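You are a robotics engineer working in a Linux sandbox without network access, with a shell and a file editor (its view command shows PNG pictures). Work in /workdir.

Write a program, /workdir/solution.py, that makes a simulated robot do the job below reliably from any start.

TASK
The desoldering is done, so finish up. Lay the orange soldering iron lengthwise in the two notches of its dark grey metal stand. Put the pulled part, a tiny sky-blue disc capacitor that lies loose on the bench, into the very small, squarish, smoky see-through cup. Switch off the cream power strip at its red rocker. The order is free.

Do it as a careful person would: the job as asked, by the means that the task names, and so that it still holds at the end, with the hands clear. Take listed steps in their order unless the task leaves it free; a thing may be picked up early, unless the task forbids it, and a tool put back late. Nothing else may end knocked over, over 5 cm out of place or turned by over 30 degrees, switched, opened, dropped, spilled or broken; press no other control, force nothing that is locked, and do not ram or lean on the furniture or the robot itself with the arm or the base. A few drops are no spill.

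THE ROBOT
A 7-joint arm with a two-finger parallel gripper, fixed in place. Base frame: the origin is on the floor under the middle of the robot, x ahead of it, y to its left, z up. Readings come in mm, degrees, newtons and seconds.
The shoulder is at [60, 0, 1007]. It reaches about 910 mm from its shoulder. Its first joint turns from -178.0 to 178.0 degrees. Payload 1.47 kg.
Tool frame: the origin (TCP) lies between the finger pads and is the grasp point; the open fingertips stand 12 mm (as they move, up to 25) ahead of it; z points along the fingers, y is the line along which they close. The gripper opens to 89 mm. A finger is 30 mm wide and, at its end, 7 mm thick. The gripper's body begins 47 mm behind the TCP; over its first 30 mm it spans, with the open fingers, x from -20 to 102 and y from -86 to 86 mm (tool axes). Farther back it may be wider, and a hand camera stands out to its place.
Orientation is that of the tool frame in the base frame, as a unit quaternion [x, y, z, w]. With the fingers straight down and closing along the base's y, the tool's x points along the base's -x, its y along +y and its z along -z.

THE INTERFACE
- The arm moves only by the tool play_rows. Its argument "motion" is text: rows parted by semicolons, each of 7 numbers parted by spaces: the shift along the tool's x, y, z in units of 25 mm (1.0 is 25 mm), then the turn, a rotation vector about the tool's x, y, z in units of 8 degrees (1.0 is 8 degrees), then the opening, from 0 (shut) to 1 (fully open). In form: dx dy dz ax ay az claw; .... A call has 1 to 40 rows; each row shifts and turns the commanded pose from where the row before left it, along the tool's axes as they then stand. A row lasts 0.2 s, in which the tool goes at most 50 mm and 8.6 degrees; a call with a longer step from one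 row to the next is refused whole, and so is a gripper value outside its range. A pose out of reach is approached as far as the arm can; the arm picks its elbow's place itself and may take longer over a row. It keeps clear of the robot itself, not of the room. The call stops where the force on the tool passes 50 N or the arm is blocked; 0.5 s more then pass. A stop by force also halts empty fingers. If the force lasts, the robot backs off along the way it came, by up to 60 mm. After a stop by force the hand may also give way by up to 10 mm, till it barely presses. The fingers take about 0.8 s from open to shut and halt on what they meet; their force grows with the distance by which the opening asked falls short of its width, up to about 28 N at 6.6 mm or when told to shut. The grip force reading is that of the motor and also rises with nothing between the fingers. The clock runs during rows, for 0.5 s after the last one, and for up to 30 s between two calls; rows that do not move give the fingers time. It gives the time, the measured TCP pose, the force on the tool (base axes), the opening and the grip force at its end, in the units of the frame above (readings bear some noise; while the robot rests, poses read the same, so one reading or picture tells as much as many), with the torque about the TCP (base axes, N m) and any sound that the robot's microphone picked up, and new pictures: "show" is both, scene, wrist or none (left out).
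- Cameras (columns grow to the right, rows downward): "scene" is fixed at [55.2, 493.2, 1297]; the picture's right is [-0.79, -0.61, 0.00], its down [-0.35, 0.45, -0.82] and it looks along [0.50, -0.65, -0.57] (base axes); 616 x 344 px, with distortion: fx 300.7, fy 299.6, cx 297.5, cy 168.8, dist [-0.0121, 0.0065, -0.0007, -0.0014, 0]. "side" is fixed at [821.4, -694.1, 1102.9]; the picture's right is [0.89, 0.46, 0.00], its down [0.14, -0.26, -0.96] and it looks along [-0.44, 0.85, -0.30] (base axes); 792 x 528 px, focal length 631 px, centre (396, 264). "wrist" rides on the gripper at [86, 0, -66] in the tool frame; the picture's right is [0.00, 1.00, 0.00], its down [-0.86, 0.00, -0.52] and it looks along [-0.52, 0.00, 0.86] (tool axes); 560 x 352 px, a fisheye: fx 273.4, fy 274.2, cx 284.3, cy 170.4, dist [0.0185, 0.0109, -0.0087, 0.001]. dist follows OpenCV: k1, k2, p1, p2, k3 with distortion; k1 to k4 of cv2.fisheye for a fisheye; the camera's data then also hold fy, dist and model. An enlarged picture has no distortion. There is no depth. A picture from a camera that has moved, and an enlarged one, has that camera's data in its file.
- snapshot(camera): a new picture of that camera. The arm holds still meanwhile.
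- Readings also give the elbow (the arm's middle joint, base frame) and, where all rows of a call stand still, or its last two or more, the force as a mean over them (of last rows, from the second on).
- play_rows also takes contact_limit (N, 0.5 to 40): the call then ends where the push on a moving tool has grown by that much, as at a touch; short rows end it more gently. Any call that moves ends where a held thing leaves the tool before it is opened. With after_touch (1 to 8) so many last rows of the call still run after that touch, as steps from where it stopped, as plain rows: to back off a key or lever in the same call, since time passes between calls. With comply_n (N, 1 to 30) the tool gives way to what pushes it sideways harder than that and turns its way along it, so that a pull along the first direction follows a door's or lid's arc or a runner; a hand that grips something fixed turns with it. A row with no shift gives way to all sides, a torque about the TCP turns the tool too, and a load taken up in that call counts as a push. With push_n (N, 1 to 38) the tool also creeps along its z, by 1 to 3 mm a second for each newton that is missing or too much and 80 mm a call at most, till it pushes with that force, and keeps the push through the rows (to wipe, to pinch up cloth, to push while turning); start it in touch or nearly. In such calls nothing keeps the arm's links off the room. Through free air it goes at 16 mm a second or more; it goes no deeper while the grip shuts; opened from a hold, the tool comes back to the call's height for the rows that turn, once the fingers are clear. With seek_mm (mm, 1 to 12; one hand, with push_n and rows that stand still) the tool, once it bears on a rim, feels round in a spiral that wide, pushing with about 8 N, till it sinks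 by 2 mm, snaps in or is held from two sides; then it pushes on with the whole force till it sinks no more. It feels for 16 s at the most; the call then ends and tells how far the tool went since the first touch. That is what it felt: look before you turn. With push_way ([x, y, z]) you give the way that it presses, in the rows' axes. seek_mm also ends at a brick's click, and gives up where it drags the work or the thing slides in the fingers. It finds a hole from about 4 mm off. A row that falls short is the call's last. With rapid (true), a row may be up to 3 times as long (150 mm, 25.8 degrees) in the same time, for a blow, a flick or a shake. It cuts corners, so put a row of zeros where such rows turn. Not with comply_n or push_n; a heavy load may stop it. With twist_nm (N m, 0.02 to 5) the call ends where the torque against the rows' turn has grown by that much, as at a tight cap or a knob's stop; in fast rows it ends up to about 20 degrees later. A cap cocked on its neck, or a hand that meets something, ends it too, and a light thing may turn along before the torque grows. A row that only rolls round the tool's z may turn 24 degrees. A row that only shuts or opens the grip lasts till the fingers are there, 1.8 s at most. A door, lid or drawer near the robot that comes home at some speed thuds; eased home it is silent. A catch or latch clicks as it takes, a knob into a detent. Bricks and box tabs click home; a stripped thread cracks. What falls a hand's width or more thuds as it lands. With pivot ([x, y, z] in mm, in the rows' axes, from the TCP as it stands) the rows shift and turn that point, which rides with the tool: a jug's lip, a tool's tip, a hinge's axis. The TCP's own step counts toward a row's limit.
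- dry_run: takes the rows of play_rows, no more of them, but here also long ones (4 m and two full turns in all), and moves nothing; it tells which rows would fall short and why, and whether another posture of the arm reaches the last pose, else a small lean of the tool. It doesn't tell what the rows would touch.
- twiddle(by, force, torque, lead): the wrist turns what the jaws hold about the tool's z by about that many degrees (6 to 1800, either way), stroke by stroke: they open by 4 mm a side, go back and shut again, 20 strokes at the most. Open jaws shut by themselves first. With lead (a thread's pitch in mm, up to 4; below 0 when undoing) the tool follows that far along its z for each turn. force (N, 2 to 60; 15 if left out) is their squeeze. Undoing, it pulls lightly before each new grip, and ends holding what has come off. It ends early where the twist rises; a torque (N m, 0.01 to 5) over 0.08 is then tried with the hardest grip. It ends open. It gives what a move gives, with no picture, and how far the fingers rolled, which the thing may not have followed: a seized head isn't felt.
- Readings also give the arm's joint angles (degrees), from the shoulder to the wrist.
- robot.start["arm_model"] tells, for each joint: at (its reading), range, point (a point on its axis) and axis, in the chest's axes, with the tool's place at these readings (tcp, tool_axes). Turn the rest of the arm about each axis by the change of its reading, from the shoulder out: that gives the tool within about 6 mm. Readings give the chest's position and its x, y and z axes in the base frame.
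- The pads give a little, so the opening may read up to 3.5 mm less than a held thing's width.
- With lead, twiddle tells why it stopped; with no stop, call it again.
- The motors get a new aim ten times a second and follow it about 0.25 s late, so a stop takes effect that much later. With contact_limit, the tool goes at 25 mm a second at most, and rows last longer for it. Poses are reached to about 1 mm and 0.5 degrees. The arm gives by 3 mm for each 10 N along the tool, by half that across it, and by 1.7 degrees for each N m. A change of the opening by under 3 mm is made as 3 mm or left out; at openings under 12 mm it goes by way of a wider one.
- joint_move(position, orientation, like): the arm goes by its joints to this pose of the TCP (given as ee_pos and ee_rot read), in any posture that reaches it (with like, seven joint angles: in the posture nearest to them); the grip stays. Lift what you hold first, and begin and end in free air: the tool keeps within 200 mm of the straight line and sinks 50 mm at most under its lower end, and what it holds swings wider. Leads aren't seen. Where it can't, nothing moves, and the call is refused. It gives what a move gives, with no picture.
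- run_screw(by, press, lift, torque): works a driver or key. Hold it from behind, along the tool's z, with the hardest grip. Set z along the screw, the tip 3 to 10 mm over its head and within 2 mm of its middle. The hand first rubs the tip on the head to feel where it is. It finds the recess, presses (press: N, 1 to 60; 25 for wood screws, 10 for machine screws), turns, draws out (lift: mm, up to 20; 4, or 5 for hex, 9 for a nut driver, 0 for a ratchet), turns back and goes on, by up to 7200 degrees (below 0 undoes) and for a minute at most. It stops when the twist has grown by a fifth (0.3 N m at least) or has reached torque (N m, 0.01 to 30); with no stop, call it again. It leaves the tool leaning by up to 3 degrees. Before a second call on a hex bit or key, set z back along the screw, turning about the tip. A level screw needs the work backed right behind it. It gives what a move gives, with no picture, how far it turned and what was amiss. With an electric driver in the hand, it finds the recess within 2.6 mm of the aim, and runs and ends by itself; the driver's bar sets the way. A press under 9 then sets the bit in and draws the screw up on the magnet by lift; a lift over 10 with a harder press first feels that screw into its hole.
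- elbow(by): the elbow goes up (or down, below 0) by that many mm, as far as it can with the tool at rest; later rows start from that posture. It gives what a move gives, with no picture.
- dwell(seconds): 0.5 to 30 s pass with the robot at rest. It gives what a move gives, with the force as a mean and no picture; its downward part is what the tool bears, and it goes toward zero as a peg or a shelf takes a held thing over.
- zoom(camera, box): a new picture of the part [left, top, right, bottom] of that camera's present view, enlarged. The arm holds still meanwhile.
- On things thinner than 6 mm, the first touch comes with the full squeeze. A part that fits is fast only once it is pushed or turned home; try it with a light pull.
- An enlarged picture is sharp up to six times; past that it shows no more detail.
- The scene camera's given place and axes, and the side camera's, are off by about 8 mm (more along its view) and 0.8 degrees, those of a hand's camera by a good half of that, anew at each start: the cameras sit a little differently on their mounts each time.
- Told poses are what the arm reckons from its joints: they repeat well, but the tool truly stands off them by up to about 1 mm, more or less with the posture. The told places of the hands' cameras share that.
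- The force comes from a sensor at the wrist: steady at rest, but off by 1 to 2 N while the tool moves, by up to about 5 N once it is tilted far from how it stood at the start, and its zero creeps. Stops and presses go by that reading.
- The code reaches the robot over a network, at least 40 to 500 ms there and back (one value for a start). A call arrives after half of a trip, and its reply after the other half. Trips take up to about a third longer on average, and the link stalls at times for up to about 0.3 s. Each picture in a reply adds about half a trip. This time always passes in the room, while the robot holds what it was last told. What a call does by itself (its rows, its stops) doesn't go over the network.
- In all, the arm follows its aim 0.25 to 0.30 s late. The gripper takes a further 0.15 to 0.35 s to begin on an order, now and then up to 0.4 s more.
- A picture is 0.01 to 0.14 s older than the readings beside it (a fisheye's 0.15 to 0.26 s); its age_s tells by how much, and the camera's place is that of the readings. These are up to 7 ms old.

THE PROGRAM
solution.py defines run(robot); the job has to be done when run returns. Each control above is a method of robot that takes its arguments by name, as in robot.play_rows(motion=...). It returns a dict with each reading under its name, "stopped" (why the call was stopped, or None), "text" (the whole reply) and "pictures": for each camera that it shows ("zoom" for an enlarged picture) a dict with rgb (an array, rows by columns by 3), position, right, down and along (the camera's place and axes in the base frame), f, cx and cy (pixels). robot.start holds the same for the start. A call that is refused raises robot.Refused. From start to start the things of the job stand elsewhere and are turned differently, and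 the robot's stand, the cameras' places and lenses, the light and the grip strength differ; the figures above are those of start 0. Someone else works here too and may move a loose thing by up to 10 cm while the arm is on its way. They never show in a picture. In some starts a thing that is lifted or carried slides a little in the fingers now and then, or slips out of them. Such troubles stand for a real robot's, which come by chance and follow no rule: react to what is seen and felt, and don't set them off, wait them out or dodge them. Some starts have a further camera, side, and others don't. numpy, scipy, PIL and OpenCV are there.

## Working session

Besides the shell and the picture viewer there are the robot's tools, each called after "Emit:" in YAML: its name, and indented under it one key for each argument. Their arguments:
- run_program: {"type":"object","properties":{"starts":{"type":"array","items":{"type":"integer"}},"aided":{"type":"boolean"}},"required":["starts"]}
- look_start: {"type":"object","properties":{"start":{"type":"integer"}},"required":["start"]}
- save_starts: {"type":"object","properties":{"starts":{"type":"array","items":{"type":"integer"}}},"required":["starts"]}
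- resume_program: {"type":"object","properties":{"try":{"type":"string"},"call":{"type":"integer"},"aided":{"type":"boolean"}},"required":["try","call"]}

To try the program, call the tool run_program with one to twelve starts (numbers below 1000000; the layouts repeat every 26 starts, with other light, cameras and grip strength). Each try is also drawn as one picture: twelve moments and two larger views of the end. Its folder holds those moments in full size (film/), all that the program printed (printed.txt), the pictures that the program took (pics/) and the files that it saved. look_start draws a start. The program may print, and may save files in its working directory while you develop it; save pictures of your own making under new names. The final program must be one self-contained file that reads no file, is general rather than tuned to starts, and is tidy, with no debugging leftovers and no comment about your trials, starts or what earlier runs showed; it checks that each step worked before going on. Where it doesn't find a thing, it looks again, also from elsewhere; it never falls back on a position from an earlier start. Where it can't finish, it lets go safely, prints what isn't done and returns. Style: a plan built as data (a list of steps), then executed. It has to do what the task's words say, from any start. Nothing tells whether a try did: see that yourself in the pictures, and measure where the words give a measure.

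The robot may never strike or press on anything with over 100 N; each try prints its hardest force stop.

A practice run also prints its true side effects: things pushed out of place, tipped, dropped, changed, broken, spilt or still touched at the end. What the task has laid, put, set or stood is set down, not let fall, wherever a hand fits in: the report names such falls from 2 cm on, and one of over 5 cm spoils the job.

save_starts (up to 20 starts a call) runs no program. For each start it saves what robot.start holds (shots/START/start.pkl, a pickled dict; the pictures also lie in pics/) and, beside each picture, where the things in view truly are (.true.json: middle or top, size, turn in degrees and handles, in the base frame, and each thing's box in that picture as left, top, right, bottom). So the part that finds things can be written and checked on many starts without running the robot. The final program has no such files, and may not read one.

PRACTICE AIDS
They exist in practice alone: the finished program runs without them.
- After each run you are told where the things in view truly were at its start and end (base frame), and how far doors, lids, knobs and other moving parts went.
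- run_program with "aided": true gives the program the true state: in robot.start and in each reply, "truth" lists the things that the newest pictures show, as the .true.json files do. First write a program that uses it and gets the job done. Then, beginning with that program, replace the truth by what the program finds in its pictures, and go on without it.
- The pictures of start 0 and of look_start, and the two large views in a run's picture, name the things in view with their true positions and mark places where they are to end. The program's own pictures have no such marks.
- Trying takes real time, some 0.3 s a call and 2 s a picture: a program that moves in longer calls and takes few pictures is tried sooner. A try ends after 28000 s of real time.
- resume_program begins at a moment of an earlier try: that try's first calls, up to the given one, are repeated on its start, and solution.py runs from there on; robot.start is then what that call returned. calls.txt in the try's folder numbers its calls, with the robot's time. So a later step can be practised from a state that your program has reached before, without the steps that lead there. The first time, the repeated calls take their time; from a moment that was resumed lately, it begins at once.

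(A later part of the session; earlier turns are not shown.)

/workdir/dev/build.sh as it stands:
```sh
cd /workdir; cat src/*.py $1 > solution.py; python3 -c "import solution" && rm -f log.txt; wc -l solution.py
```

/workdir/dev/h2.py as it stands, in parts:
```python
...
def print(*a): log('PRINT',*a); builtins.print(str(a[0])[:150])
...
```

View /tmp/show.png

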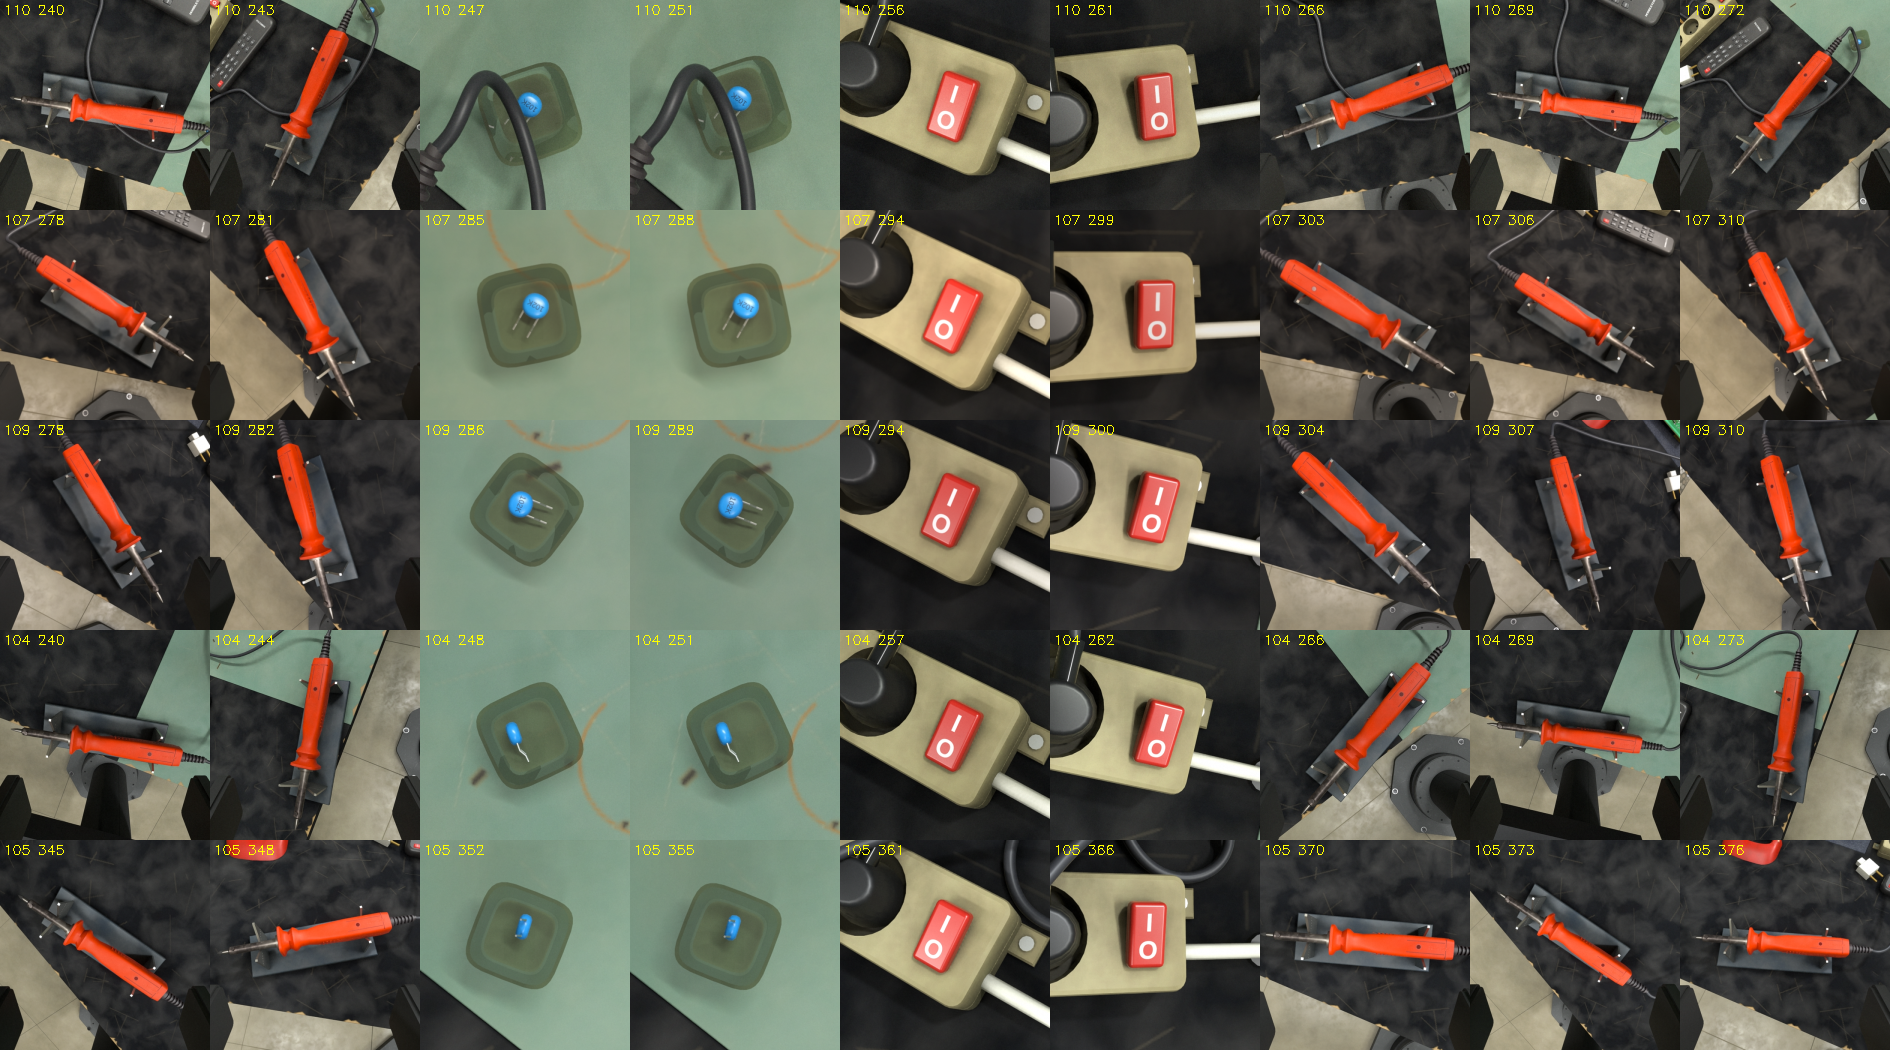

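Emit:
run_program:
  starts: [116,117,118,119,120,121,122,123,124,125,126,127]

```text
start 116: the program ran to its end; ended at 439 s after 239 calls; force stops 0; side effects: none; picture: runs/031_start116/film.png
truly, at the start (base frame, mm): orange soldering iron middle [370.0, 183.0, 736.0], turned 139.0 degrees; iron rest top [412.0, 429.0, 752.0], turned 30.0 degrees; sky blue disc capacitor middle [551.0, -51.0, 722.0], turned -96.0 degrees; small clear cup middle [337.0, -185.0, 730.0], turned 0.0 degrees; red strip switch middle [676.0, 106.0, 751.0], turned to 12.0 degrees (shut -12.0, open 12.0); solder sucker release button middle [522.0, -396.0, 743.0], slid to -0.0 (shut 0.0, open 3.0); blue solder sucker middle [528.0, -337.0, 730.0], turned -96.0 degrees; small flux brush middle [524.0, -183.0, 724.0], turned -94.0 degrees; flux tin lid middle [578.0, -188.0, 739.0], turned -96.0 degrees; block battery middle [607.0, -302.0, 744.0], turned -86.0 degrees; tin of flux paste middle [578.0, -188.0, 730.0], turned -96.0 degrees; solder sucker plunger middle [517.0, -446.0, 730.0], slid to -0.0 (shut 0.0, open 36.0); steel parts dish middle [337.0, -486.0, 741.0], turned -96.0 degrees; blackened glass fuse middle [346.0, -497.0, 737.0], turned -66.0 degrees
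truly, at the end (base frame, mm): orange soldering iron middle [413.0, 429.0, 768.0], turned -60.0 degrees; iron rest top [412.0, 429.0, 752.0], turned 30.0 degrees; sky blue disc capacitor middle [344.0, -187.0, 729.0], turned -105.0 degrees; small clear cup middle [337.0, -185.0, 730.0], turned 0.0 degrees; red strip switch middle [675.0, 106.0, 751.0], turned to -12.0 degrees (shut -12.0, open 12.0); soldering iron rest middle [406.0, 440.0, 753.0], turned 30.0 degrees; cut-off white plug middle [619.0, 285.0, 727.0], turned -129.0 degrees; red handle housing middle [608.0, 539.0, 730.0], turned -95.0 degrees; black remote control middle [581.0, 168.0, 729.0], turned -14.0 degrees; cream wire offcut middle [645.0, 524.0, 733.0]; tiny blue sensor board middle [672.0, 510.0, 724.0], turned -46.0 degrees
truly, parts that move: red strip switch turns from -12 (shut) to 12 (open) degrees: 12 at the start, -12 to 12 on the way, -12 at the end; solder sucker release button slides from 0 (shut) to 3 (open) mm: -0 at the start, -0 to -0 on the way, -0 at the end; solder sucker plunger slides from 0 (shut) to 36 (open) mm: -0 at the start, -0 to -0 on the way, -0 at the end; multimeter dial turns from 0 (shut) to 180 (open) degrees: 0 at the start, 0 to 0 on the way, 0 at the end
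The capacitor is in the cup, the strip is off and the iron lies in its stand.

start 117: the program ran to its end; ended at 406 s after 230 calls; force stops 0; side effects: none; picture: runs/031_start117/film.png
truly, at the start (base frame, mm): orange soldering iron middle [605.0, 368.0, 736.0], turned -94.0 degrees; iron rest top [427.0, 381.0, 752.0], turned -87.0 degrees; sky blue disc capacitor middle [641.0, -2.0, 722.0], turned -94.0 degrees; small clear cup middle [527.0, -3.0, 730.0], turned 166.0 degrees; red strip switch middle [760.0, 159.0, 751.0], turned to 12.0 degrees (shut -12.0, open 12.0); black remote control middle [663.0, 218.0, 729.0], turned -12.0 degrees
truly, at the end (base frame, mm): orange soldering iron middle [429.0, 381.0, 768.0], turned -176.0 degrees; iron rest top [427.0, 381.0, 752.0], turned -87.0 degrees; sky blue disc capacitor middle [531.0, -1.0, 729.0], turned -83.0 degrees; small clear cup middle [527.0, -3.0, 730.0], turned 166.0 degrees; red strip switch middle [759.0, 159.0, 751.0], turned to -12.0 degrees (shut -12.0, open 12.0); soldering iron rest middle [439.0, 382.0, 753.0], turned -87.0 degrees; soldering iron cord middle [578.0, 197.0, 737.0]; cut-off white plug middle [699.0, 336.0, 727.0], turned -122.0 degrees; red handle housing middle [677.0, 590.0, 730.0], turned -93.0 degrees; black remote control middle [660.0, 219.0, 729.0], turned -15.0 degrees; cream wire offcut middle [716.0, 576.0, 733.0]
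truly, parts that move: red strip switch turns from -12 (shut) to 12 (open) degrees: 12 at the start, -12 to 12 on the way, -12 at the end; multimeter dial turns from 0 (shut) to 180 (open) degrees: 0 at the start, 0 to 0 on the way, 0 at the end; solder sucker plunger slides from 0 (shut) to 36 (open) mm: -0 at the start, -0 to -0 on the way, -0 at the end; solder sucker release button slides from 0 (shut) to 3 (open) mm: -0 at the start, -0 to -0 on the way, -0 at the end
The capacitor is in the cup, the strip is off and the iron lies in its stand.

start 118: the program ran to its end; ended at 434 s after 231 calls; force stops 0; side effects: none; picture: runs/031_start118/film.png
truly, at the start (base frame, mm): orange soldering iron middle [561.0, 364.0, 736.0], turned -90.0 degrees; iron rest top [378.0, 257.0, 752.0], turned -28.0 degrees; sky blue disc capacitor middle [621.0, -3.0, 722.0], turned -90.0 degrees; small clear cup middle [374.0, 50.0, 730.0], turned 70.0 degrees; red strip switch middle [729.0, 166.0, 751.0], turned to 12.0 degrees (shut -12.0, open 12.0); soldering iron rest middle [384.0, 268.0, 753.0], turned -28.0 degrees
truly, at the end (base frame, mm): orange soldering iron middle [379.0, 259.0, 768.0], turned -118.0 degrees; iron rest top [378.0, 257.0, 752.0], turned -28.0 degrees; sky blue disc capacitor middle [377.0, 50.0, 726.0], turned -70.0 degrees; small clear cup middle [374.0, 50.0, 730.0], turned 70.0 degrees; red strip switch middle [728.0, 166.0, 751.0], turned to -12.0 degrees (shut -12.0, open 12.0); soldering iron rest middle [384.0, 268.0, 753.0], turned -28.0 degrees; black remote control middle [629.0, 218.0, 729.0], turned -8.0 degrees
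truly, parts that move: red strip switch turns from -12 (shut) to 12 (open) degrees: 12 at the start, -12 to 12 on the way, -12 at the end; solder sucker release button slides from 0 (shut) to 3 (open) mm: -0 at the start, -0 to -0 on the way, -0 at the end; multimeter dial turns from 0 (shut) to 180 (open) degrees: 0 at the start, 0 to 0 on the way, 0 at the end; solder sucker plunger slides from 0 (shut) to 36 (open) mm: -0 at the start, -0 to -0 on the way, -0 at the end
The capacitor is in the cup, the strip is off and the iron lies in its stand.

start 119: the program ran to its end; ended at 366 s after 228 calls; force stops 0; side effects: none; picture: runs/031_start119/film.png
truly, at the start (base frame, mm): orange soldering iron middle [568.0, 504.0, 736.0], turned -89.0 degrees; iron rest top [439.0, 474.0, 752.0], turned 68.0 degrees; sky blue disc capacitor middle [634.0, 138.0, 722.0], turned -89.0 degrees; small clear cup middle [437.0, 82.0, 730.0], turned 141.0 degrees; red strip switch middle [740.0, 308.0, 751.0], turned to 12.0 degrees (shut -12.0, open 12.0); soldering iron rest middle [428.0, 479.0, 753.0], turned 68.0 degrees; black remote control middle [638.0, 359.0, 729.0], turned -7.0 degrees
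truly, at the end (base frame, mm): orange soldering iron middle [439.0, 474.0, 768.0], turned -22.0 degrees; iron rest top [439.0, 474.0, 752.0], turned 68.0 degrees; sky blue disc capacitor middle [435.0, 84.0, 726.0], turned -87.0 degrees; small clear cup middle [437.0, 82.0, 730.0], turned 141.0 degrees; red strip switch middle [738.0, 308.0, 751.0], turned to -12.0 degrees (shut -12.0, open 12.0); soldering iron rest middle [428.0, 479.0, 753.0], turned 68.0 degrees; black remote control middle [638.0, 359.0, 729.0], turned -7.0 degrees; cut-off white plug middle [665.0, 480.0, 727.0], turned -117.0 degrees; black iron plug middle [744.0, 351.0, 743.0], turned -89.0 degrees
truly, parts that move: red strip switch turns from -12 (shut) to 12 (open) degrees: 12 at the start, -12 to 12 on the way, -12 at the end; solder sucker plunger slides from 0 (shut) to 36 (open) mm: -0 at the start, -0 to -0 on the way, -0 at the end; solder sucker release button slides from 0 (shut) to 3 (open) mm: -0 at the start, -0 to -0 on the way, -0 at the end; multimeter dial turns from 0 (shut) to 180 (open) degrees: 0 at the start, 0 to 0 on the way, 0 at the end
The capacitor is in the cup, the strip is off and the iron lies in its stand.

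start 120: the program ran to its end; ended at 346 s after 238 calls; force stops 0; side effects: none; picture: runs/031_start120/film.png
truly, at the start (base frame, mm): orange soldering iron middle [403.0, 432.0, 736.0], turned 109.0 degrees; iron rest top [261.0, 512.0, 752.0], turned -172.0 degrees; sky blue disc capacitor middle [524.0, 91.0, 722.0], turned -89.0 degrees; small clear cup middle [256.0, -49.0, 730.0], turned -39.0 degrees; red strip switch middle [628.0, 262.0, 751.0], turned to 12.0 degrees (shut -12.0, open 12.0); soldering iron rest middle [263.0, 501.0, 753.0], turned -172.0 degrees; black remote control middle [527.0, 312.0, 729.0], turned -7.0 degrees
truly, at the end (base frame, mm): orange soldering iron middle [261.0, 513.0, 768.0], turned 98.0 degrees; iron rest top [261.0, 512.0, 752.0], turned -172.0 degrees; sky blue disc capacitor middle [256.0, -45.0, 726.0], turned -10.0 degrees; small clear cup middle [256.0, -49.0, 730.0], turned -39.0 degrees; red strip switch middle [627.0, 262.0, 751.0], turned to -12.0 degrees (shut -12.0, open 12.0); soldering iron rest middle [263.0, 501.0, 753.0], turned -172.0 degrees; soldering iron cord middle [557.0, 462.0, 745.0]; cut-off white plug middle [553.0, 433.0, 727.0], turned -117.0 degrees; black remote control middle [527.0, 312.0, 729.0], turned -7.0 degrees; red handle housing middle [510.0, 683.0, 730.0], turned -88.0 degrees; cream wire offcut middle [549.0, 673.0, 733.0]; tiny blue sensor board middle [577.0, 662.0, 724.0], turned -39.0 degrees; cut jack lead middle [578.0, 686.0, 722.0], turned -89.0 degrees; slate capacitor middle [647.0, 592.0, 744.0], turned 134.0 degrees; jack lead's cut tail middle [565.0, 706.0, 721.0]; black iron plug middle [633.0, 304.0, 743.0], turned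 -89.0 degrees
truly, parts that move: red strip switch turns from -12 (shut) to 12 (open) degrees: 12 at the start, -12 to 12 on the way, -12 at the end; solder sucker plunger slides from 0 (shut) to 36 (open) mm: -0 at the start, -0 to -0 on the way, -0 at the end; solder sucker release button slides from 0 (shut) to 3 (open) mm: -0 at the start, -0 to -0 on the way, -0 at the end; multimeter dial turns from 0 (shut) to 180 (open) degrees: 0 at the start, 0 to 0 on the way, 0 at the end
The capacitor is in the cup, the strip is off and the iron lies in its stand.

start 121: the program ran to its end; ended at 371 s after 260 calls; force stops 0; side effects: none; picture: runs/031_start121/film.png
truly, at the start (base frame, mm): orange soldering iron middle [585.0, 303.0, 736.0], turned 79.0 degrees; iron rest top [470.0, 257.0, 752.0], turned 170.0 degrees; sky blue disc capacitor middle [668.0, -4.0, 722.0], turned -92.0 degrees; small clear cup middle [583.0, -68.0, 730.0], turned -88.0 degrees; red strip switch middle [783.0, 160.0, 751.0], turned to 12.0 degrees (shut -12.0, open 12.0); small flux brush middle [649.0, -138.0, 724.0], turned -90.0 degrees; flux tin lid middle [702.0, -140.0, 739.0], turned -92.0 degrees; blue solder sucker middle [661.0, -292.0, 730.0], turned -92.0 degrees; tin of flux paste middle [702.0, -140.0, 730.0], turned -92.0 degrees; solder sucker release button middle [659.0, -350.0, 743.0], slid to -0.0 (shut 0.0, open 3.0); steel parts dish middle [479.0, -451.0, 741.0], turned -92.0 degrees; blackened glass fuse middle [489.0, -461.0, 737.0], turned -62.0 degrees; block battery middle [738.0, -251.0, 744.0], turned -82.0 degrees; solder sucker plunger middle [657.0, -401.0, 730.0], slid to -0.0 (shut 0.0, open 36.0)
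truly, at the end (base frame, mm): orange soldering iron middle [470.0, 258.0, 768.0], turned 80.0 degrees; iron rest top [470.0, 257.0, 752.0], turned 170.0 degrees; sky blue disc capacitor middle [583.0, -69.0, 726.0], turned -75.0 degrees; small clear cup middle [583.0, -68.0, 730.0], turned -88.0 degrees; red strip switch middle [782.0, 160.0, 751.0], turned to -12.0 degrees (shut -12.0, open 12.0); soldering iron rest middle [468.0, 245.0, 753.0], turned 170.0 degrees; black remote control middle [685.0, 216.0, 729.0], turned -10.0 degrees; cut-off white plug middle [718.0, 335.0, 727.0], turned -120.0 degrees; black iron plug middle [790.0, 202.0, 743.0], turned -92.0 degrees; soldering iron cord middle [794.0, 284.0, 739.0]
truly, parts that move: red strip switch turns from -12 (shut) to 12 (open) degrees: 12 at the start, -12 to 12 on the way, -12 at the end; solder sucker release button slides from 0 (shut) to 3 (open) mm: -0 at the start, -0 to -0 on the way, -0 at the end; solder sucker plunger slides from 0 (shut) to 36 (open) mm: -0 at the start, -0 to -0 on the way, -0 at the end; multimeter dial turns from 0 (shut) to 180 (open) degrees: 0 at the start, 0 to 0 on the way, 0 at the end
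Setback while trying to lay the iron in its stand: stopped in row 8: the held thing left the tool; the commanded pose is now the measured one
The capacitor is in the cup, the strip is off and the iron lies in its stand.

start 122: the program ran to its end; ended at 378 s after 233 calls; force stops 0; side effects: none; picture: runs/031_start122/film.png
truly, at the start (base frame, mm): orange soldering iron middle [580.0, 290.0, 736.0], turned 85.0 degrees; iron rest top [446.0, 415.0, 752.0], turned -39.0 degrees; sky blue disc capacitor middle [642.0, -8.0, 722.0], turned -96.0 degrees; small clear cup middle [505.0, -89.0, 730.0], turned -71.0 degrees; red strip switch middle [768.0, 147.0, 751.0], turned to 12.0 degrees (shut -12.0, open 12.0); small flux brush middle [614.0, -141.0, 724.0], turned -94.0 degrees; flux tin lid middle [667.0, -146.0, 739.0], turned -96.0 degrees; tin of flux paste middle [667.0, -146.0, 730.0], turned -96.0 degrees; blue solder sucker middle [616.0, -295.0, 730.0], turned -96.0 degrees; block battery middle [695.0, -260.0, 744.0], turned -86.0 degrees
truly, at the end (base frame, mm): orange soldering iron middle [445.0, 416.0, 769.0], turned -129.0 degrees; iron rest top [446.0, 415.0, 752.0], turned -39.0 degrees; sky blue disc capacitor middle [508.0, -88.0, 726.0], turned -71.0 degrees; small clear cup middle [505.0, -89.0, 730.0], turned -71.0 degrees; red strip switch middle [767.0, 148.0, 751.0], turned to -12.0 degrees (shut -12.0, open 12.0); soldering iron rest middle [453.0, 425.0, 753.0], turned -39.0 degrees; cut-off white plug middle [715.0, 327.0, 727.0], turned -124.0 degrees
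truly, parts that move: red strip switch turns from -12 (shut) to 12 (open) degrees: 12 at the start, -12 to 12 on the way, -12 at the end; solder sucker release button slides from 0 (shut) to 3 (open) mm: -0 at the start, -0 to -0 on the way, -0 at the end; multimeter dial turns from 0 (shut) to 180 (open) degrees: 0 at the start, 0 to 0 on the way, 0 at the end; solder sucker plunger slides from 0 (shut) to 36 (open) mm: -0 at the start, -0 to -0 on the way, -0 at the end
The capacitor is in the cup, the strip is off and the iron lies in its stand.

start 123: the program ran to its end; ended at 342 s after 238 calls; force stops 1, the hardest at 50 N; side effects: none; picture: runs/031_start123/film.png
truly, at the start (base frame, mm): orange soldering iron middle [454.0, 194.0, 736.0], turned -111.0 degrees; iron rest top [373.0, 443.0, 752.0], turned 118.0 degrees; sky blue disc capacitor middle [557.0, -44.0, 722.0], turned -91.0 degrees; small clear cup middle [315.0, -163.0, 730.0], turned -13.0 degrees; red strip switch middle [669.0, 122.0, 751.0], turned to 12.0 degrees (shut -12.0, open 12.0); black remote control middle [570.0, 177.0, 729.0], turned -9.0 degrees; cut-off white plug middle [601.0, 296.0, 727.0], turned -119.0 degrees; black iron plug middle [675.0, 164.0, 743.0], turned -91.0 degrees; soldering iron rest middle [363.0, 438.0, 753.0], turned 118.0 degrees
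truly, at the end (base frame, mm): orange soldering iron middle [373.0, 444.0, 768.0], turned 28.0 degrees; iron rest top [373.0, 443.0, 752.0], turned 118.0 degrees; sky blue disc capacitor middle [316.0, -163.0, 726.0], turned 174.0 degrees; small clear cup middle [315.0, -163.0, 730.0], turned -13.0 degrees; red strip switch middle [668.0, 123.0, 751.0], turned to -12.0 degrees (shut -12.0, open 12.0); soldering iron rest middle [363.0, 438.0, 753.0], turned 118.0 degrees; cut-off white plug middle [601.0, 296.0, 727.0], turned -119.0 degrees; black remote control middle [570.0, 177.0, 729.0], turned -9.0 degrees; red handle housing middle [569.0, 549.0, 730.0], turned -90.0 degrees; soldering iron cord middle [677.0, 282.0, 745.0]; cream wire offcut middle [608.0, 537.0, 733.0]; tiny blue sensor board middle [635.0, 524.0, 724.0], turned -41.0 degrees; slate capacitor middle [702.0, 452.0, 744.0], turned 131.0 degrees; black iron plug middle [675.0, 164.0, 743.0], turned -91.0 degrees; fat black capacitor middle [771.0, 425.0, 747.0], turned 86.0 degrees
truly, parts that move: red strip switch turns from -12 (shut) to 12 (open) degrees: 12 at the start, -12 to 12 on the way, -12 at the end; solder sucker release button slides from 0 (shut) to 3 (open) mm: -0 at the start, -0 to -0 on the way, -0 at the end; multimeter dial turns from 0 (shut) to 180 (open) degrees: 0 at the start, 0 to 0 on the way, 0 at the end; solder sucker plunger slides from 0 (shut) to 36 (open) mm: -0 at the start, -0 to -0 on the way, -0 at the end
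The capacitor is in the cup, the strip is off and the iron lies in its stand.

start 124: the program ran to its end; ended at 318 s after 228 calls; force stops 0; side effects: none; picture: runs/031_start124/film.png
truly, at the start (base frame, mm): orange soldering iron middle [582.0, 469.0, 736.0], turned -87.0 degrees; iron rest top [407.0, 542.0, 752.0], turned -20.0 degrees; sky blue disc capacitor middle [663.0, 107.0, 722.0], turned -87.0 degrees; small clear cup middle [514.0, -80.0, 730.0], turned 17.0 degrees; red strip switch middle [761.0, 281.0, 751.0], turned to 12.0 degrees (shut -12.0, open 12.0)
truly, at the end (base frame, mm): orange soldering iron middle [406.0, 542.0, 768.0], turned -110.0 degrees; iron rest top [407.0, 542.0, 752.0], turned -20.0 degrees; sky blue disc capacitor middle [517.0, -81.0, 728.0], turned -80.0 degrees; small clear cup middle [514.0, -80.0, 730.0], turned 17.0 degrees; red strip switch middle [760.0, 281.0, 751.0], turned to -12.0 degrees (shut -12.0, open 12.0); soldering iron rest middle [411.0, 554.0, 753.0], turned -20.0 degrees; red handle housing middle [626.0, 698.0, 730.0], turned -86.0 degrees; cut-off white plug middle [679.0, 449.0, 727.0], turned -115.0 degrees
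truly, parts that move: red strip switch turns from -12 (shut) to 12 (open) degrees: 12 at the start, -12 to 12 on the way, -12 at the end; solder sucker release button slides from 0 (shut) to 3 (open) mm: -0 at the start, -0 to -0 on the way, -0 at the end; solder sucker plunger slides from 0 (shut) to 36 (open) mm: -0 at the start, -0 to -0 on the way, -0 at the end; multimeter dial turns from 0 (shut) to 180 (open) degrees: 0 at the start, 0 to 0 on the way, 0 at the end
The capacitor is in the cup, the strip is off and the iron lies in its stand.

start 125: the program ran to its end; ended at 332 s after 235 calls; force stops 0; side effects: none; picture: runs/031_start125/film.png
truly, at the start (base frame, mm): orange soldering iron middle [32.0, 598.0, 738.0], turned -130.0 degrees; iron rest top [144.0, 399.0, 752.0], turned 30.0 degrees; sky blue disc capacitor middle [498.0, 405.0, 722.0], turned -40.0 degrees; small clear cup middle [510.0, 207.0, 730.0], turned -141.0 degrees; red strip switch middle [440.0, 597.0, 751.0], turned to 12.0 degrees (shut -12.0, open 12.0); black remote control middle [335.0, 554.0, 729.0], turned 42.0 degrees; black iron plug middle [411.0, 628.0, 743.0], turned -40.0 degrees; soldering iron rest middle [138.0, 410.0, 753.0], turned 30.0 degrees; flux tin lid middle [626.0, 349.0, 739.0], turned -40.0 degrees; small flux brush middle [592.0, 308.0, 724.0], turned -38.0 degrees; tin of flux paste middle [626.0, 349.0, 730.0], turned -40.0 degrees
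truly, at the end (base frame, mm): orange soldering iron middle [143.0, 400.0, 768.0], turned -60.0 degrees; iron rest top [144.0, 399.0, 752.0], turned 30.0 degrees; sky blue disc capacitor middle [512.0, 203.0, 726.0], turned 33.0 degrees; small clear cup middle [510.0, 207.0, 730.0], turned -141.0 degrees; red strip switch middle [439.0, 596.0, 751.0], turned to -12.0 degrees (shut -12.0, open 12.0); soldering iron rest middle [138.0, 409.0, 753.0], turned 30.0 degrees; soldering iron cord middle [311.0, 556.0, 736.0]; black remote control middle [335.0, 554.0, 729.0], turned 42.0 degrees; cut-off white plug middle [262.0, 653.0, 727.0], turned -68.0 degrees
truly, parts that move: red strip switch turns from -12 (shut) to 12 (open) degrees: 12 at the start, -12 to 12 on the way, -12 at the end; solder sucker release button slides from 0 (shut) to 3 (open) mm: -0 at the start, -0 to -0 on the way, -0 at the end; multimeter dial turns from 0 (shut) to 180 (open) degrees: 0 at the start, 0 to 0 on the way, 0 at the end; solder sucker plunger slides from 0 (shut) to 36 (open) mm: -0 at the start, -0 to -0 on the way, -0 at the end
The capacitor is in the cup, the strip is off and the iron lies in its stand.

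start 126: the program ran to its end; ended at 345 s after 230 calls; force stops 0; side effects: none; picture: runs/031_start126/film.png
truly, at the start (base frame, mm): orange soldering iron middle [481.0, 415.0, 738.0], turned -174.0 degrees; iron rest top [504.0, 211.0, 752.0], turned -19.0 degrees; sky blue disc capacitor middle [665.0, 9.0, 722.0], turned -90.0 degrees; small clear cup middle [405.0, 17.0, 730.0], turned -69.0 degrees; red strip switch middle [774.0, 178.0, 751.0], turned to 12.0 degrees (shut -12.0, open 12.0); small flux brush middle [651.0, -125.0, 724.0], turned -88.0 degrees; flux tin lid middle [704.0, -125.0, 739.0], turned -90.0 degrees; tin of flux paste middle [704.0, -125.0, 730.0], turned -90.0 degrees; blue solder sucker middle [669.0, -278.0, 730.0], turned -90.0 degrees; block battery middle [744.0, -235.0, 744.0], turned -80.0 degrees
truly, at the end (base frame, mm): orange soldering iron middle [504.0, 211.0, 768.0], turned -109.0 degrees; iron rest top [504.0, 211.0, 752.0], turned -19.0 degrees; sky blue disc capacitor middle [406.0, 14.0, 726.0], turned -169.0 degrees; small clear cup middle [405.0, 17.0, 730.0], turned -68.0 degrees; red strip switch middle [773.0, 178.0, 751.0], turned to -12.0 degrees (shut -12.0, open 12.0); soldering iron rest middle [508.0, 222.0, 753.0], turned -19.0 degrees; soldering iron cord middle [628.0, 209.0, 737.0]; black remote control middle [674.0, 231.0, 729.0], turned -8.0 degrees; cut-off white plug middle [703.0, 350.0, 727.0], turned -118.0 degrees; black iron plug middle [779.0, 220.0, 743.0], turned -90.0 degrees
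truly, parts that move: red strip switch turns from -12 (shut) to 12 (open) degrees: 12 at the start, -12 to 12 on the way, -12 at the end; solder sucker release button slides from 0 (shut) to 3 (open) mm: -0 at the start, -0 to -0 on the way, -0 at the end; solder sucker plunger slides from 0 (shut) to 36 (open) mm: -0 at the start, -0 to -0 on the way, -0 at the end; multimeter dial turns from 0 (shut) to 180 (open) degrees: 0 at the start, 0 to 0 on the way, 0 at the end
Setback while trying to put the capacitor into the cup: stopped in row 3: the held thing left the tool; the commanded pose is now the measured one
The capacitor is in the cup, the strip is off and the iron lies in its stand.

start 127: the program ran to its end; ended at 341 s after 236 calls; force stops 0; side effects: none; picture: runs/031_start127/film.png
truly, at the start (base frame, mm): orange soldering iron middle [623.0, 289.0, 736.0], turned -96.0 degrees; iron rest top [468.0, 249.0, 752.0], turned 45.0 degrees; sky blue disc capacitor middle [647.0, -82.0, 722.0], turned -96.0 degrees; small clear cup middle [403.0, -49.0, 730.0], turned -159.0 degrees; red strip switch middle [771.0, 76.0, 751.0], turned to 12.0 degrees (shut -12.0, open 12.0); steel parts dish middle [434.0, -517.0, 741.0], turned -96.0 degrees; blackened glass fuse middle [443.0, -528.0, 737.0], turned -66.0 degrees; small flux brush middle [621.0, -214.0, 724.0], turned -93.0 degrees; blue solder sucker middle [624.0, -368.0, 730.0], turned -96.0 degrees; flux tin lid middle [674.0, -219.0, 739.0], turned -96.0 degrees; tin of flux paste middle [674.0, -219.0, 730.0], turned -96.0 degrees; solder sucker plunger middle [614.0, -477.0, 730.0], slid to -0.0 (shut 0.0, open 36.0); block battery middle [703.0, -332.0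, 744.0], turned -86.0 degrees
truly, at the end (base frame, mm): orange soldering iron middle [469.0, 250.0, 768.0], turned -45.0 degrees; iron rest top [468.0, 249.0, 752.0], turned 45.0 degrees; sky blue disc capacitor middle [411.0, -49.0, 728.0], turned -70.0 degrees; small clear cup middle [403.0, -49.0, 730.0], turned -159.0 degrees; red strip switch middle [770.0, 76.0, 751.0], turned to -12.0 degrees (shut -12.0, open 12.0); soldering iron rest middle [460.0, 258.0, 753.0], turned 45.0 degrees; black remote control middle [676.0, 137.0, 729.0], turned -14.0 degrees; cut-off white plug middle [716.0, 254.0, 727.0], turned -124.0 degrees; black iron plug middle [781.0, 117.0, 743.0], turned -96.0 degrees
truly, parts that move: red strip switch turns from -12 (shut) to 12 (open) degrees: 12 at the start, -12 to 12 on the way, -12 at the end; solder sucker plunger slides from 0 (shut) to 36 (open) mm: -0 at the start, -0 to -0 on the way, -0 at the end; solder sucker release button slides from 0 (shut) to 3 (open) mm: -0 at the start, -0 to -0 on the way, -0 at the end; multimeter dial turns from 0 (shut) to 180 (open) degrees: 0 at the start, 0 to 0 on the way, 0 at the end
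The capacitor is in the cup, the strip is off and the iron lies in its stand.
```

```bash
cd /workdir && cp solution.py /workdir/dev/v030.py && sed -n 120,155p runs/031_start123/calls.txt | tr '\n' ';'; sh dev/build.sh dev/harness.py
```

```text
120 160.7 s play_rows;121 161.9 s dwell;122 162.0 s zoom;123 163.2 s play_rows;124 167.0 s joint_move;125 167.9 s play_rows;126 169.0 s dwell;127 169.1 s zoom;128 170.4 s play_rows;129 174.8 s joint_move;130 175.7 s play_rows;131 176.9 s dwell;132 177.0 s zoom;133 178.2 s play_rows;134 180.3 s joint_move;135 181.1 s play_rows;136 182.3 s dwell;137 182.4 s zoom;138 184.0 s play_rows;139 185.3 s play_rows;140 186.9 s play_rows;141 190.4 s play_rows;142 191.4 s play_rows;143 192.6 s play_rows;144 193.8 s play_rows;145 194.9 s play_rows;146 196.7 s play_rows;147 197.8 s play_rows;148 200.5 s joint_move;149 201.4 s play_rows;150 202.5 s dwell;151 202.6 s zoom;152 204.0 s play_rows;153 207.6 s joint_move;154 208.4 s play_rows;155 209.6 s dwell;1480 solution.py
```

Emit:
run_program:
  starts: [104,123]
  aided: true

```text
start 104: the program ran to its end; ended at 392 s after 239 calls; force stops 0; side effects: none; picture: runs/032_start104/film.png
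truly, at the start (base frame, mm): orange soldering iron middle [625.0, 304.0, 736.0], turned -96.0 degrees; iron rest top [398.0, 84.0, 752.0], turned 6.0 degrees; sky blue disc capacitor middle [647.0, -67.0, 722.0], turned -96.0 degrees; small clear cup middle [485.0, -269.0, 730.0], turned -52.0 degrees; red strip switch middle [772.0, 90.0, 751.0], turned to 12.0 degrees (shut -12.0, open 12.0); small flux brush middle [620.0, -199.0, 724.0], turned -94.0 degrees; flux tin lid middle [674.0, -204.0, 739.0], turned -96.0 degrees; tin of flux paste middle [674.0, -204.0, 730.0], turned -96.0 degrees; soldering iron rest middle [396.0, 96.0, 753.0], turned 6.0 degrees; blue solder sucker middle [623.0, -353.0, 730.0], turned -96.0 degrees; block battery middle [702.0, -317.0, 744.0], turned -86.0 degrees
truly, at the end (base frame, mm): orange soldering iron middle [397.0, 83.0, 768.0], turned -84.0 degrees; iron rest top [398.0, 84.0, 752.0], turned 6.0 degrees; sky blue disc capacitor middle [485.0, -270.0, 728.0], turned -97.0 degrees; small clear cup middle [485.0, -269.0, 730.0], turned -52.0 degrees; red strip switch middle [771.0, 90.0, 751.0], turned to -12.0 degrees (shut -12.0, open 12.0); black remote control middle [678.0, 153.0, 729.0], turned -14.0 degrees; soldering iron rest middle [396.0, 96.0, 753.0], turned 6.0 degrees; soldering iron cord middle [727.0, 4.0, 734.0]; black iron plug middle [782.0, 132.0, 743.0], turned -96.0 degrees
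truly, parts that move: red strip switch turns from -12 (shut) to 12 (open) degrees: 12 at the start, -12 to 12 on the way, -12 at the end; solder sucker release button slides from 0 (shut) to 3 (open) mm: -0 at the start, -0 to -0 on the way, -0 at the end; solder sucker plunger slides from 0 (shut) to 36 (open) mm: -0 at the start, -0 to -0 on the way, -0 at the end; multimeter dial turns from 0 (shut) to 180 (open) degrees: 0 at the start, 0 to 0 on the way, 0 at the end
The capacitor is in the cup, the strip is off and the iron lies in its stand.

start 123: the program ran to its end; ended at 357 s after 245 calls; force stops 0; side effects: none; picture: runs/032_start123/film.png
truly, at the start (base frame, mm): orange soldering iron middle [454.0, 194.0, 736.0], turned -111.0 degrees; iron rest top [373.0, 443.0, 752.0], turned 118.0 degrees; sky blue disc capacitor middle [557.0, -44.0, 722.0], turned -91.0 degrees; small clear cup middle [315.0, -163.0, 730.0], turned -13.0 degrees; red strip switch middle [669.0, 122.0, 751.0], turned to 12.0 degrees (shut -12.0, open 12.0); black remote control middle [570.0, 177.0, 729.0], turned -9.0 degrees; cut-off white plug middle [601.0, 296.0, 727.0], turned -119.0 degrees; black iron plug middle [675.0, 164.0, 743.0], turned -91.0 degrees; soldering iron rest middle [363.0, 438.0, 753.0], turned 118.0 degrees
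truly, at the end (base frame, mm): orange soldering iron middle [373.0, 443.0, 768.0], turned 28.0 degrees; iron rest top [373.0, 443.0, 752.0], turned 118.0 degrees; sky blue disc capacitor middle [314.0, -168.0, 726.0], turned 165.0 degrees; small clear cup middle [315.0, -163.0, 730.0], turned -13.0 degrees; red strip switch middle [668.0, 123.0, 751.0], turned to -12.0 degrees (shut -12.0, open 12.0); black remote control middle [570.0, 177.0, 729.0], turned -9.0 degrees; cut-off white plug middle [601.0, 296.0, 727.0], turned -119.0 degrees; soldering iron cord middle [677.0, 284.0, 745.0]; black iron plug middle [675.0, 164.0, 743.0], turned -91.0 degrees; soldering iron rest middle [363.0, 438.0, 753.0], turned 118.0 degrees
truly, parts that move: red strip switch turns from -12 (shut) to 12 (open) degrees: 12 at the start, -12 to 12 on the way, -12 at the end; solder sucker release button slides from 0 (shut) to 3 (open) mm: -0 at the start, -0 to -0 on the way, -0 at the end; multimeter dial turns from 0 (shut) to 180 (open) degrees: 0 at the start, 0 to 0 on the way, 0 at the end; solder sucker plunger slides from 0 (shut) to 36 (open) mm: -0 at the start, -0 to -0 on the way, -0 at the end
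The capacitor is in the cup, the strip is off and the iron lies in its stand.
```

```bash
cd /workdir && cp dev/v030.py solution.py; for s in 104 123; do sed -n '/STEP touch_rocker/,/STEP strip_is_off/p' runs/032_start$s/log.txt | cut -c1-220; done; echo; python3 - <<'EOF'
import glob,re,numpy as np
for f in sorted(glob.glob('/workdir/runs/0[23]*/log.txt')):
    s=open(f).read()
    for m in re.finditer(r'STEP press_rocker\n(.*?)STEP',s,re.S):
        out=[]
        for l in m.group(1).split('\n'):
            q=re.search(r'F \[(.*?)\]',l)
            if q: out.append('%d%s'%(np.linalg.norm(eval(q.group(1))),'c' if 'click' in l else ''))
        print(f.split('/')[-2][4:],out[:-3],end='; ')
EOF
```

```text
STEP touch_rocker
  129 play_ 5 203.1 [768.2, 90.9, 864.9] F [-0.1, 0.0, 0.4] w 88.7 J [-2, 42, 14, 82, -21, 39, 26] 
  pic 30
  132 play_ 1 207.4 [767.9, 90.7, 864.4] F [-0.2, -0.1, 0.3] w 0.0 J [-2, 42, 13, 82, -21, 39, 27] 
  133 play_ 3 208.8 [769.2, 90.3, 814.5] F [-0.1, 0.1, 0.3] w 0.0 J [-1, 46, 12, 82, -22, 34, 28] 
  134 play_ 1 209.8 [767.5, 90.3, 814.1] F [-0.1, 0.0, 0.5] w 0.0 J [-1, 46, 12, 83, -22, 34, 28] 
  135 play_ 5 211.7 [766.7, 91.2, 793.6] F [-0.1, 0.1, 0.4] w 0.0 J [0, 48, 11, 83, -23, 32, 29] 
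  136 play_ 20 215.2 [767.7, 91.2, 784.8] F [0.0, 0.0, 1.0] w 0.0 J [0, 49, 10, 83, -23, 31, 29] ['stopped in row 14: the force on the tool changed by as much as was asked; the commanded po']
STEP press_rocker
  137 play_ 2 216.4 [767.4, 91.3, 784.7] F [0.6, -0.1, 4.1] w 0.0 J [0, 49, 10, 83, -23, 30, 29] 
  138 play_ 2 217.6 [765.7, 91.3, 780.0] F [-1.0, -0.1, 4.2] w 0.0 J [0, 49, 10, 84, -23, 30, 29] ['heard: click']
  139 play_ 3 219.0 [765.0, 90.4, 807.3] F [-0.1, -0.1, 0.4] w 0.0 J [0, 46, 11, 84, -22, 33, 28] 
  140 play_ 2 220.2 [765.0, 91.2, 854.1] F [-0.1, 0.2, 0.2] w 0.0 J [-1, 42, 12, 83, -20, 38, 27] 
  141 play_ 1 222.2 [765.1, 91.2, 854.3] F [-0.4, 0.1, 0.6] w 88.7 J [-1, 42, 12, 83, -20, 38, 27] 
STEP strip_is_off
STEP touch_rocker
  133 play_ 1 184.0 [634.2, 145.2, 890.9] F [-1.1, -0.6, 0.5] w 88.8 J [22, 18, -2, 113, -43, 37, 86] 
  134 joint 1 186.2 [664.6, 122.5, 890.8] F [-1.0, -1.0, 0.6] w 88.8 J [12, 21, 0, 110, -9, 30, 21] 
  135 play_ 1 187.0 [663.9, 123.7, 866.0] F [-0.9, -0.7, 0.6] w 88.8 J [12, 23, 0, 111, -10, 27, 22] 
  pic 30
  138 play_ 1 190.7 [663.8, 123.6, 866.0] F [-1.0, -1.0, 0.5] w 0.0 J [12, 23, 0, 111, -10, 27, 22] 
  139 play_ 3 191.9 [663.3, 123.6, 814.5] F [-1.0, -1.2, 0.5] w 0.0 J [13, 29, -1, 112, -11, 20, 23] 
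  140 play_ 1 192.8 [665.2, 123.4, 816.1] F [-1.0, -1.1, 0.5] w 0.0 J [13, 29, -1, 112, -11, 20, 23] 
  141 play_ 1 193.6 [664.3, 122.8, 816.5] F [-1.0, -1.0, 0.5] w 0.0 J [13, 28, -1, 112, -11, 20, 23] 
  142 play_ 5 195.2 [664.2, 122.5, 795.8] F [-1.0, -1.0, 0.6] w 0.0 J [13, 31, -2, 112, -12, 18, 24] 
  143 play_ 20 198.8 [664.9, 123.0, 785.1] F [-0.7, -1.0, 1.1] w 0.0 J [13, 32, -2, 112, -12, 16, 24] ['stopped in row 15: the force on the tool changed by as much as was asked; the commanded po']
STEP press_rocker
  144 play_ 2 199.8 [664.6, 123.0, 785.0] F [-0.1, -1.2, 4.5] w 0.0 J [14, 32, -2, 112, -12, 16, 24] 
  145 play_ 2 200.9 [661.7, 122.6, 780.4] F [-3.6, -1.8, 5.6] w 0.0 J [14, 33, -2, 112, -12, 16, 24] ['heard: click']
  146 play_ 3 202.1 [662.2, 122.8, 807.7] F [-1.0, -1.1, 0.5] w 0.0 J [13, 29, -1, 113, -11, 19, 23] 
  147 play_ 2 203.3 [662.9, 123.2, 856.2] F [-1.1, -1.2, 0.6] w 0.0 J [12, 24, 0, 112, -10, 25, 22] 
  148 play_ 1 205.1 [661.8, 122.6, 855.7] F [-1.0, -0.9, 0.6] w 88.8 J [12, 24, 0, 112, -10, 25, 22] 
STEP strip_is_off

start2 ['4', '6c']; start3 ['0c']; start4 ['2', '4c']; start5 ['3', '5c']; start6 ['0c']; start7 ['2', '5c']; start8 ['0c']; start1 ['0c']; start10 ['1c']; start11 ['4', '5c']; start12 ['0c']; start13 ['0c']; start14 ['4', '5c']; start15 ['4', '5c']; start16 ['3', '5c']; start2 ['2', '5c']; start9 ['1c']; start14 ['4', '5c']; start14 ['3', '3c']; start17 ['3', '5c']; start18 ['3', '5c']; start19 ['3', '4c']; start20 ['3', '5c']; start21 []; start21 ['1c']; start22 ['3', '3c']; start23 ['3', '4c']; start24 []; start25 ['0c']; start26 ['5', '5c']; start29 ['4', '6c']; start33 ['2', '5c']; start36 ['1c']; start26 ['3', '4c']; start29 ['3', '5c']; start26 ['5', '5c']; start31 ['0c']; start32 ['0', '3c']; start35 ['4', '5c']; start39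 ['4', '4c']; start26 ['3', '4c']; start32 ['1c']; start35 ['2', '4c']; start41 ['1c']; start104 ['4', '4c']; start123 ['4', '6c']; 
```

```bash
cd /workdir && cat > solution.py <<'EOF'
def run(robot):
    s=robot.start
    print(s['time_s'],s['ee_pos'],s['force'],s['stopped'],'click' in s['text'])
EOF
```

```text
(no output)
```

Emit:
resume_program:
  try: "031_start123"
  call: 144

```text
start 123: the program ran to its end; ended at 194 s after 0 calls; force stops 1, the hardest at 50 N; side effects: none; picture: runs/033_start123/film.png
truly, at the start (base frame, mm): orange soldering iron middle [454.0, 194.0, 736.0], turned -111.0 degrees; iron rest top [373.0, 443.0, 752.0], turned 118.0 degrees; sky blue disc capacitor middle [557.0, -44.0, 722.0], turned -91.0 degrees; small clear cup middle [315.0, -163.0, 730.0], turned -13.0 degrees; red strip switch middle [669.0, 122.0, 751.0], turned to 12.0 degrees (shut -12.0, open 12.0); black remote control middle [570.0, 177.0, 729.0], turned -9.0 degrees; cut-off white plug middle [601.0, 296.0, 727.0], turned -119.0 degrees; black iron plug middle [675.0, 164.0, 743.0], turned -91.0 degrees; soldering iron rest middle [363.0, 438.0, 753.0], turned 118.0 degrees
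truly, at the end (base frame, mm): orange soldering iron middle [454.0, 194.0, 736.0], turned -111.0 degrees; iron rest top [373.0, 443.0, 752.0], turned 118.0 degrees; sky blue disc capacitor middle [316.0, -163.0, 726.0], turned 174.0 degrees; small clear cup middle [315.0, -163.0, 730.0], turned -13.0 degrees; red strip switch middle [668.0, 123.0, 751.0], turned to -12.0 degrees (shut -12.0, open 12.0); black iron plug middle [675.0, 164.0, 743.0], turned -91.0 degrees; soldering iron cord middle [674.0, 45.0, 726.0]; black remote control middle [570.0, 177.0, 729.0], turned -9.0 degrees; long brown button board middle [767.0, 237.0, 726.0], turned -88.0 degrees; red speaker wire middle [768.0, 245.0, 723.0]; cut-off white plug middle [601.0, 296.0, 727.0], turned -119.0 degrees; bent shield plate middle [803.0, 266.0, 731.0], turned -91.0 degrees; black cable offcut middle [793.0, 282.0, 728.0]; smoked display window middle [871.0, 235.0, 724.0], turned -87.0 degrees; purple wire offcut middle [865.0, 250.0, 723.0]; red wire offcut middle [887.0, 235.0, 723.0]
truly, parts that move: red strip switch turns from -12 (shut) to 12 (open) degrees: 12 at the start, -12 to 12 on the way, -12 at the end; multimeter dial turns from 0 (shut) to 180 (open) degrees: 0 at the start, 0 to 0 on the way, 0 at the end; solder sucker plunger slides from 0 (shut) to 36 (open) mm: -0 at the start, -0 to -0 on the way, -0 at the end
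193.8 [662.6, 122.4, 810.6] [-0.9, -0.9, 0.5] None False
```

Emit:
resume_program:
  try: "031_start123"
  call: 141

```text
start 123: the program ran to its end; ended at 190 s after 0 calls; force stops 0; side effects: strip switch is still touched; picture: runs/034_start123/film.png
truly, at the start (base frame, mm): orange soldering iron middle [454.0, 194.0, 736.0], turned -111.0 degrees; iron rest top [373.0, 443.0, 752.0], turned 118.0 degrees; sky blue disc capacitor middle [557.0, -44.0, 722.0], turned -91.0 degrees; small clear cup middle [315.0, -163.0, 730.0], turned -13.0 degrees; red strip switch middle [669.0, 122.0, 751.0], turned to 12.0 degrees (shut -12.0, open 12.0); black remote control middle [570.0, 177.0, 729.0], turned -9.0 degrees; cut-off white plug middle [601.0, 296.0, 727.0], turned -119.0 degrees; black iron plug middle [675.0, 164.0, 743.0], turned -91.0 degrees; soldering iron rest middle [363.0, 438.0, 753.0], turned 118.0 degrees
truly, at the end (base frame, mm): orange soldering iron middle [454.0, 194.0, 736.0], turned -111.0 degrees; iron rest top [373.0, 443.0, 752.0], turned 118.0 degrees; sky blue disc capacitor middle [316.0, -163.0, 726.0], turned 174.0 degrees; small clear cup middle [315.0, -163.0, 730.0], turned -13.0 degrees; red strip switch middle [669.0, 122.0, 751.0], turned to 11.6 degrees (shut -12.0, open 12.0); black iron plug middle [675.0, 164.0, 743.0], turned -91.0 degrees; soldering iron cord middle [674.0, 45.0, 726.0]; black remote control middle [570.0, 177.0, 729.0], turned -9.0 degrees; long brown button board middle [767.0, 237.0, 726.0], turned -88.0 degrees; red speaker wire middle [768.0, 245.0, 723.0]; cut-off white plug middle [601.0, 296.0, 727.0], turned -119.0 degrees; bent shield plate middle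 [803.0, 266.0, 731.0], turned -91.0 degrees; black cable offcut middle [793.0, 282.0, 728.0]; smoked display window middle [871.0, 235.0, 724.0], turned -87.0 degrees; purple wire offcut middle [865.0, 250.0, 723.0]; red wire offcut middle [887.0, 235.0, 723.0]
truly, parts that move: red strip switch turns from -12 (shut) to 12 (open) degrees: 12 at the start, 11.6 to 12 on the way, 11.6 at the end; multimeter dial turns from 0 (shut) to 180 (open) degrees: 0 at the start, 0 to 0 on the way, 0 at the end; solder sucker plunger slides from 0 (shut) to 36 (open) mm: -0 at the start, -0 to -0 on the way, -0 at the end
190.4 [665.0, 122.8, 785.2] [-0.7, -1.1, 1.0] stopped in row 15: the force on the tool changed by as much as was asked; the commanded pose now lies on the row's line, as far along as the tool got False
```

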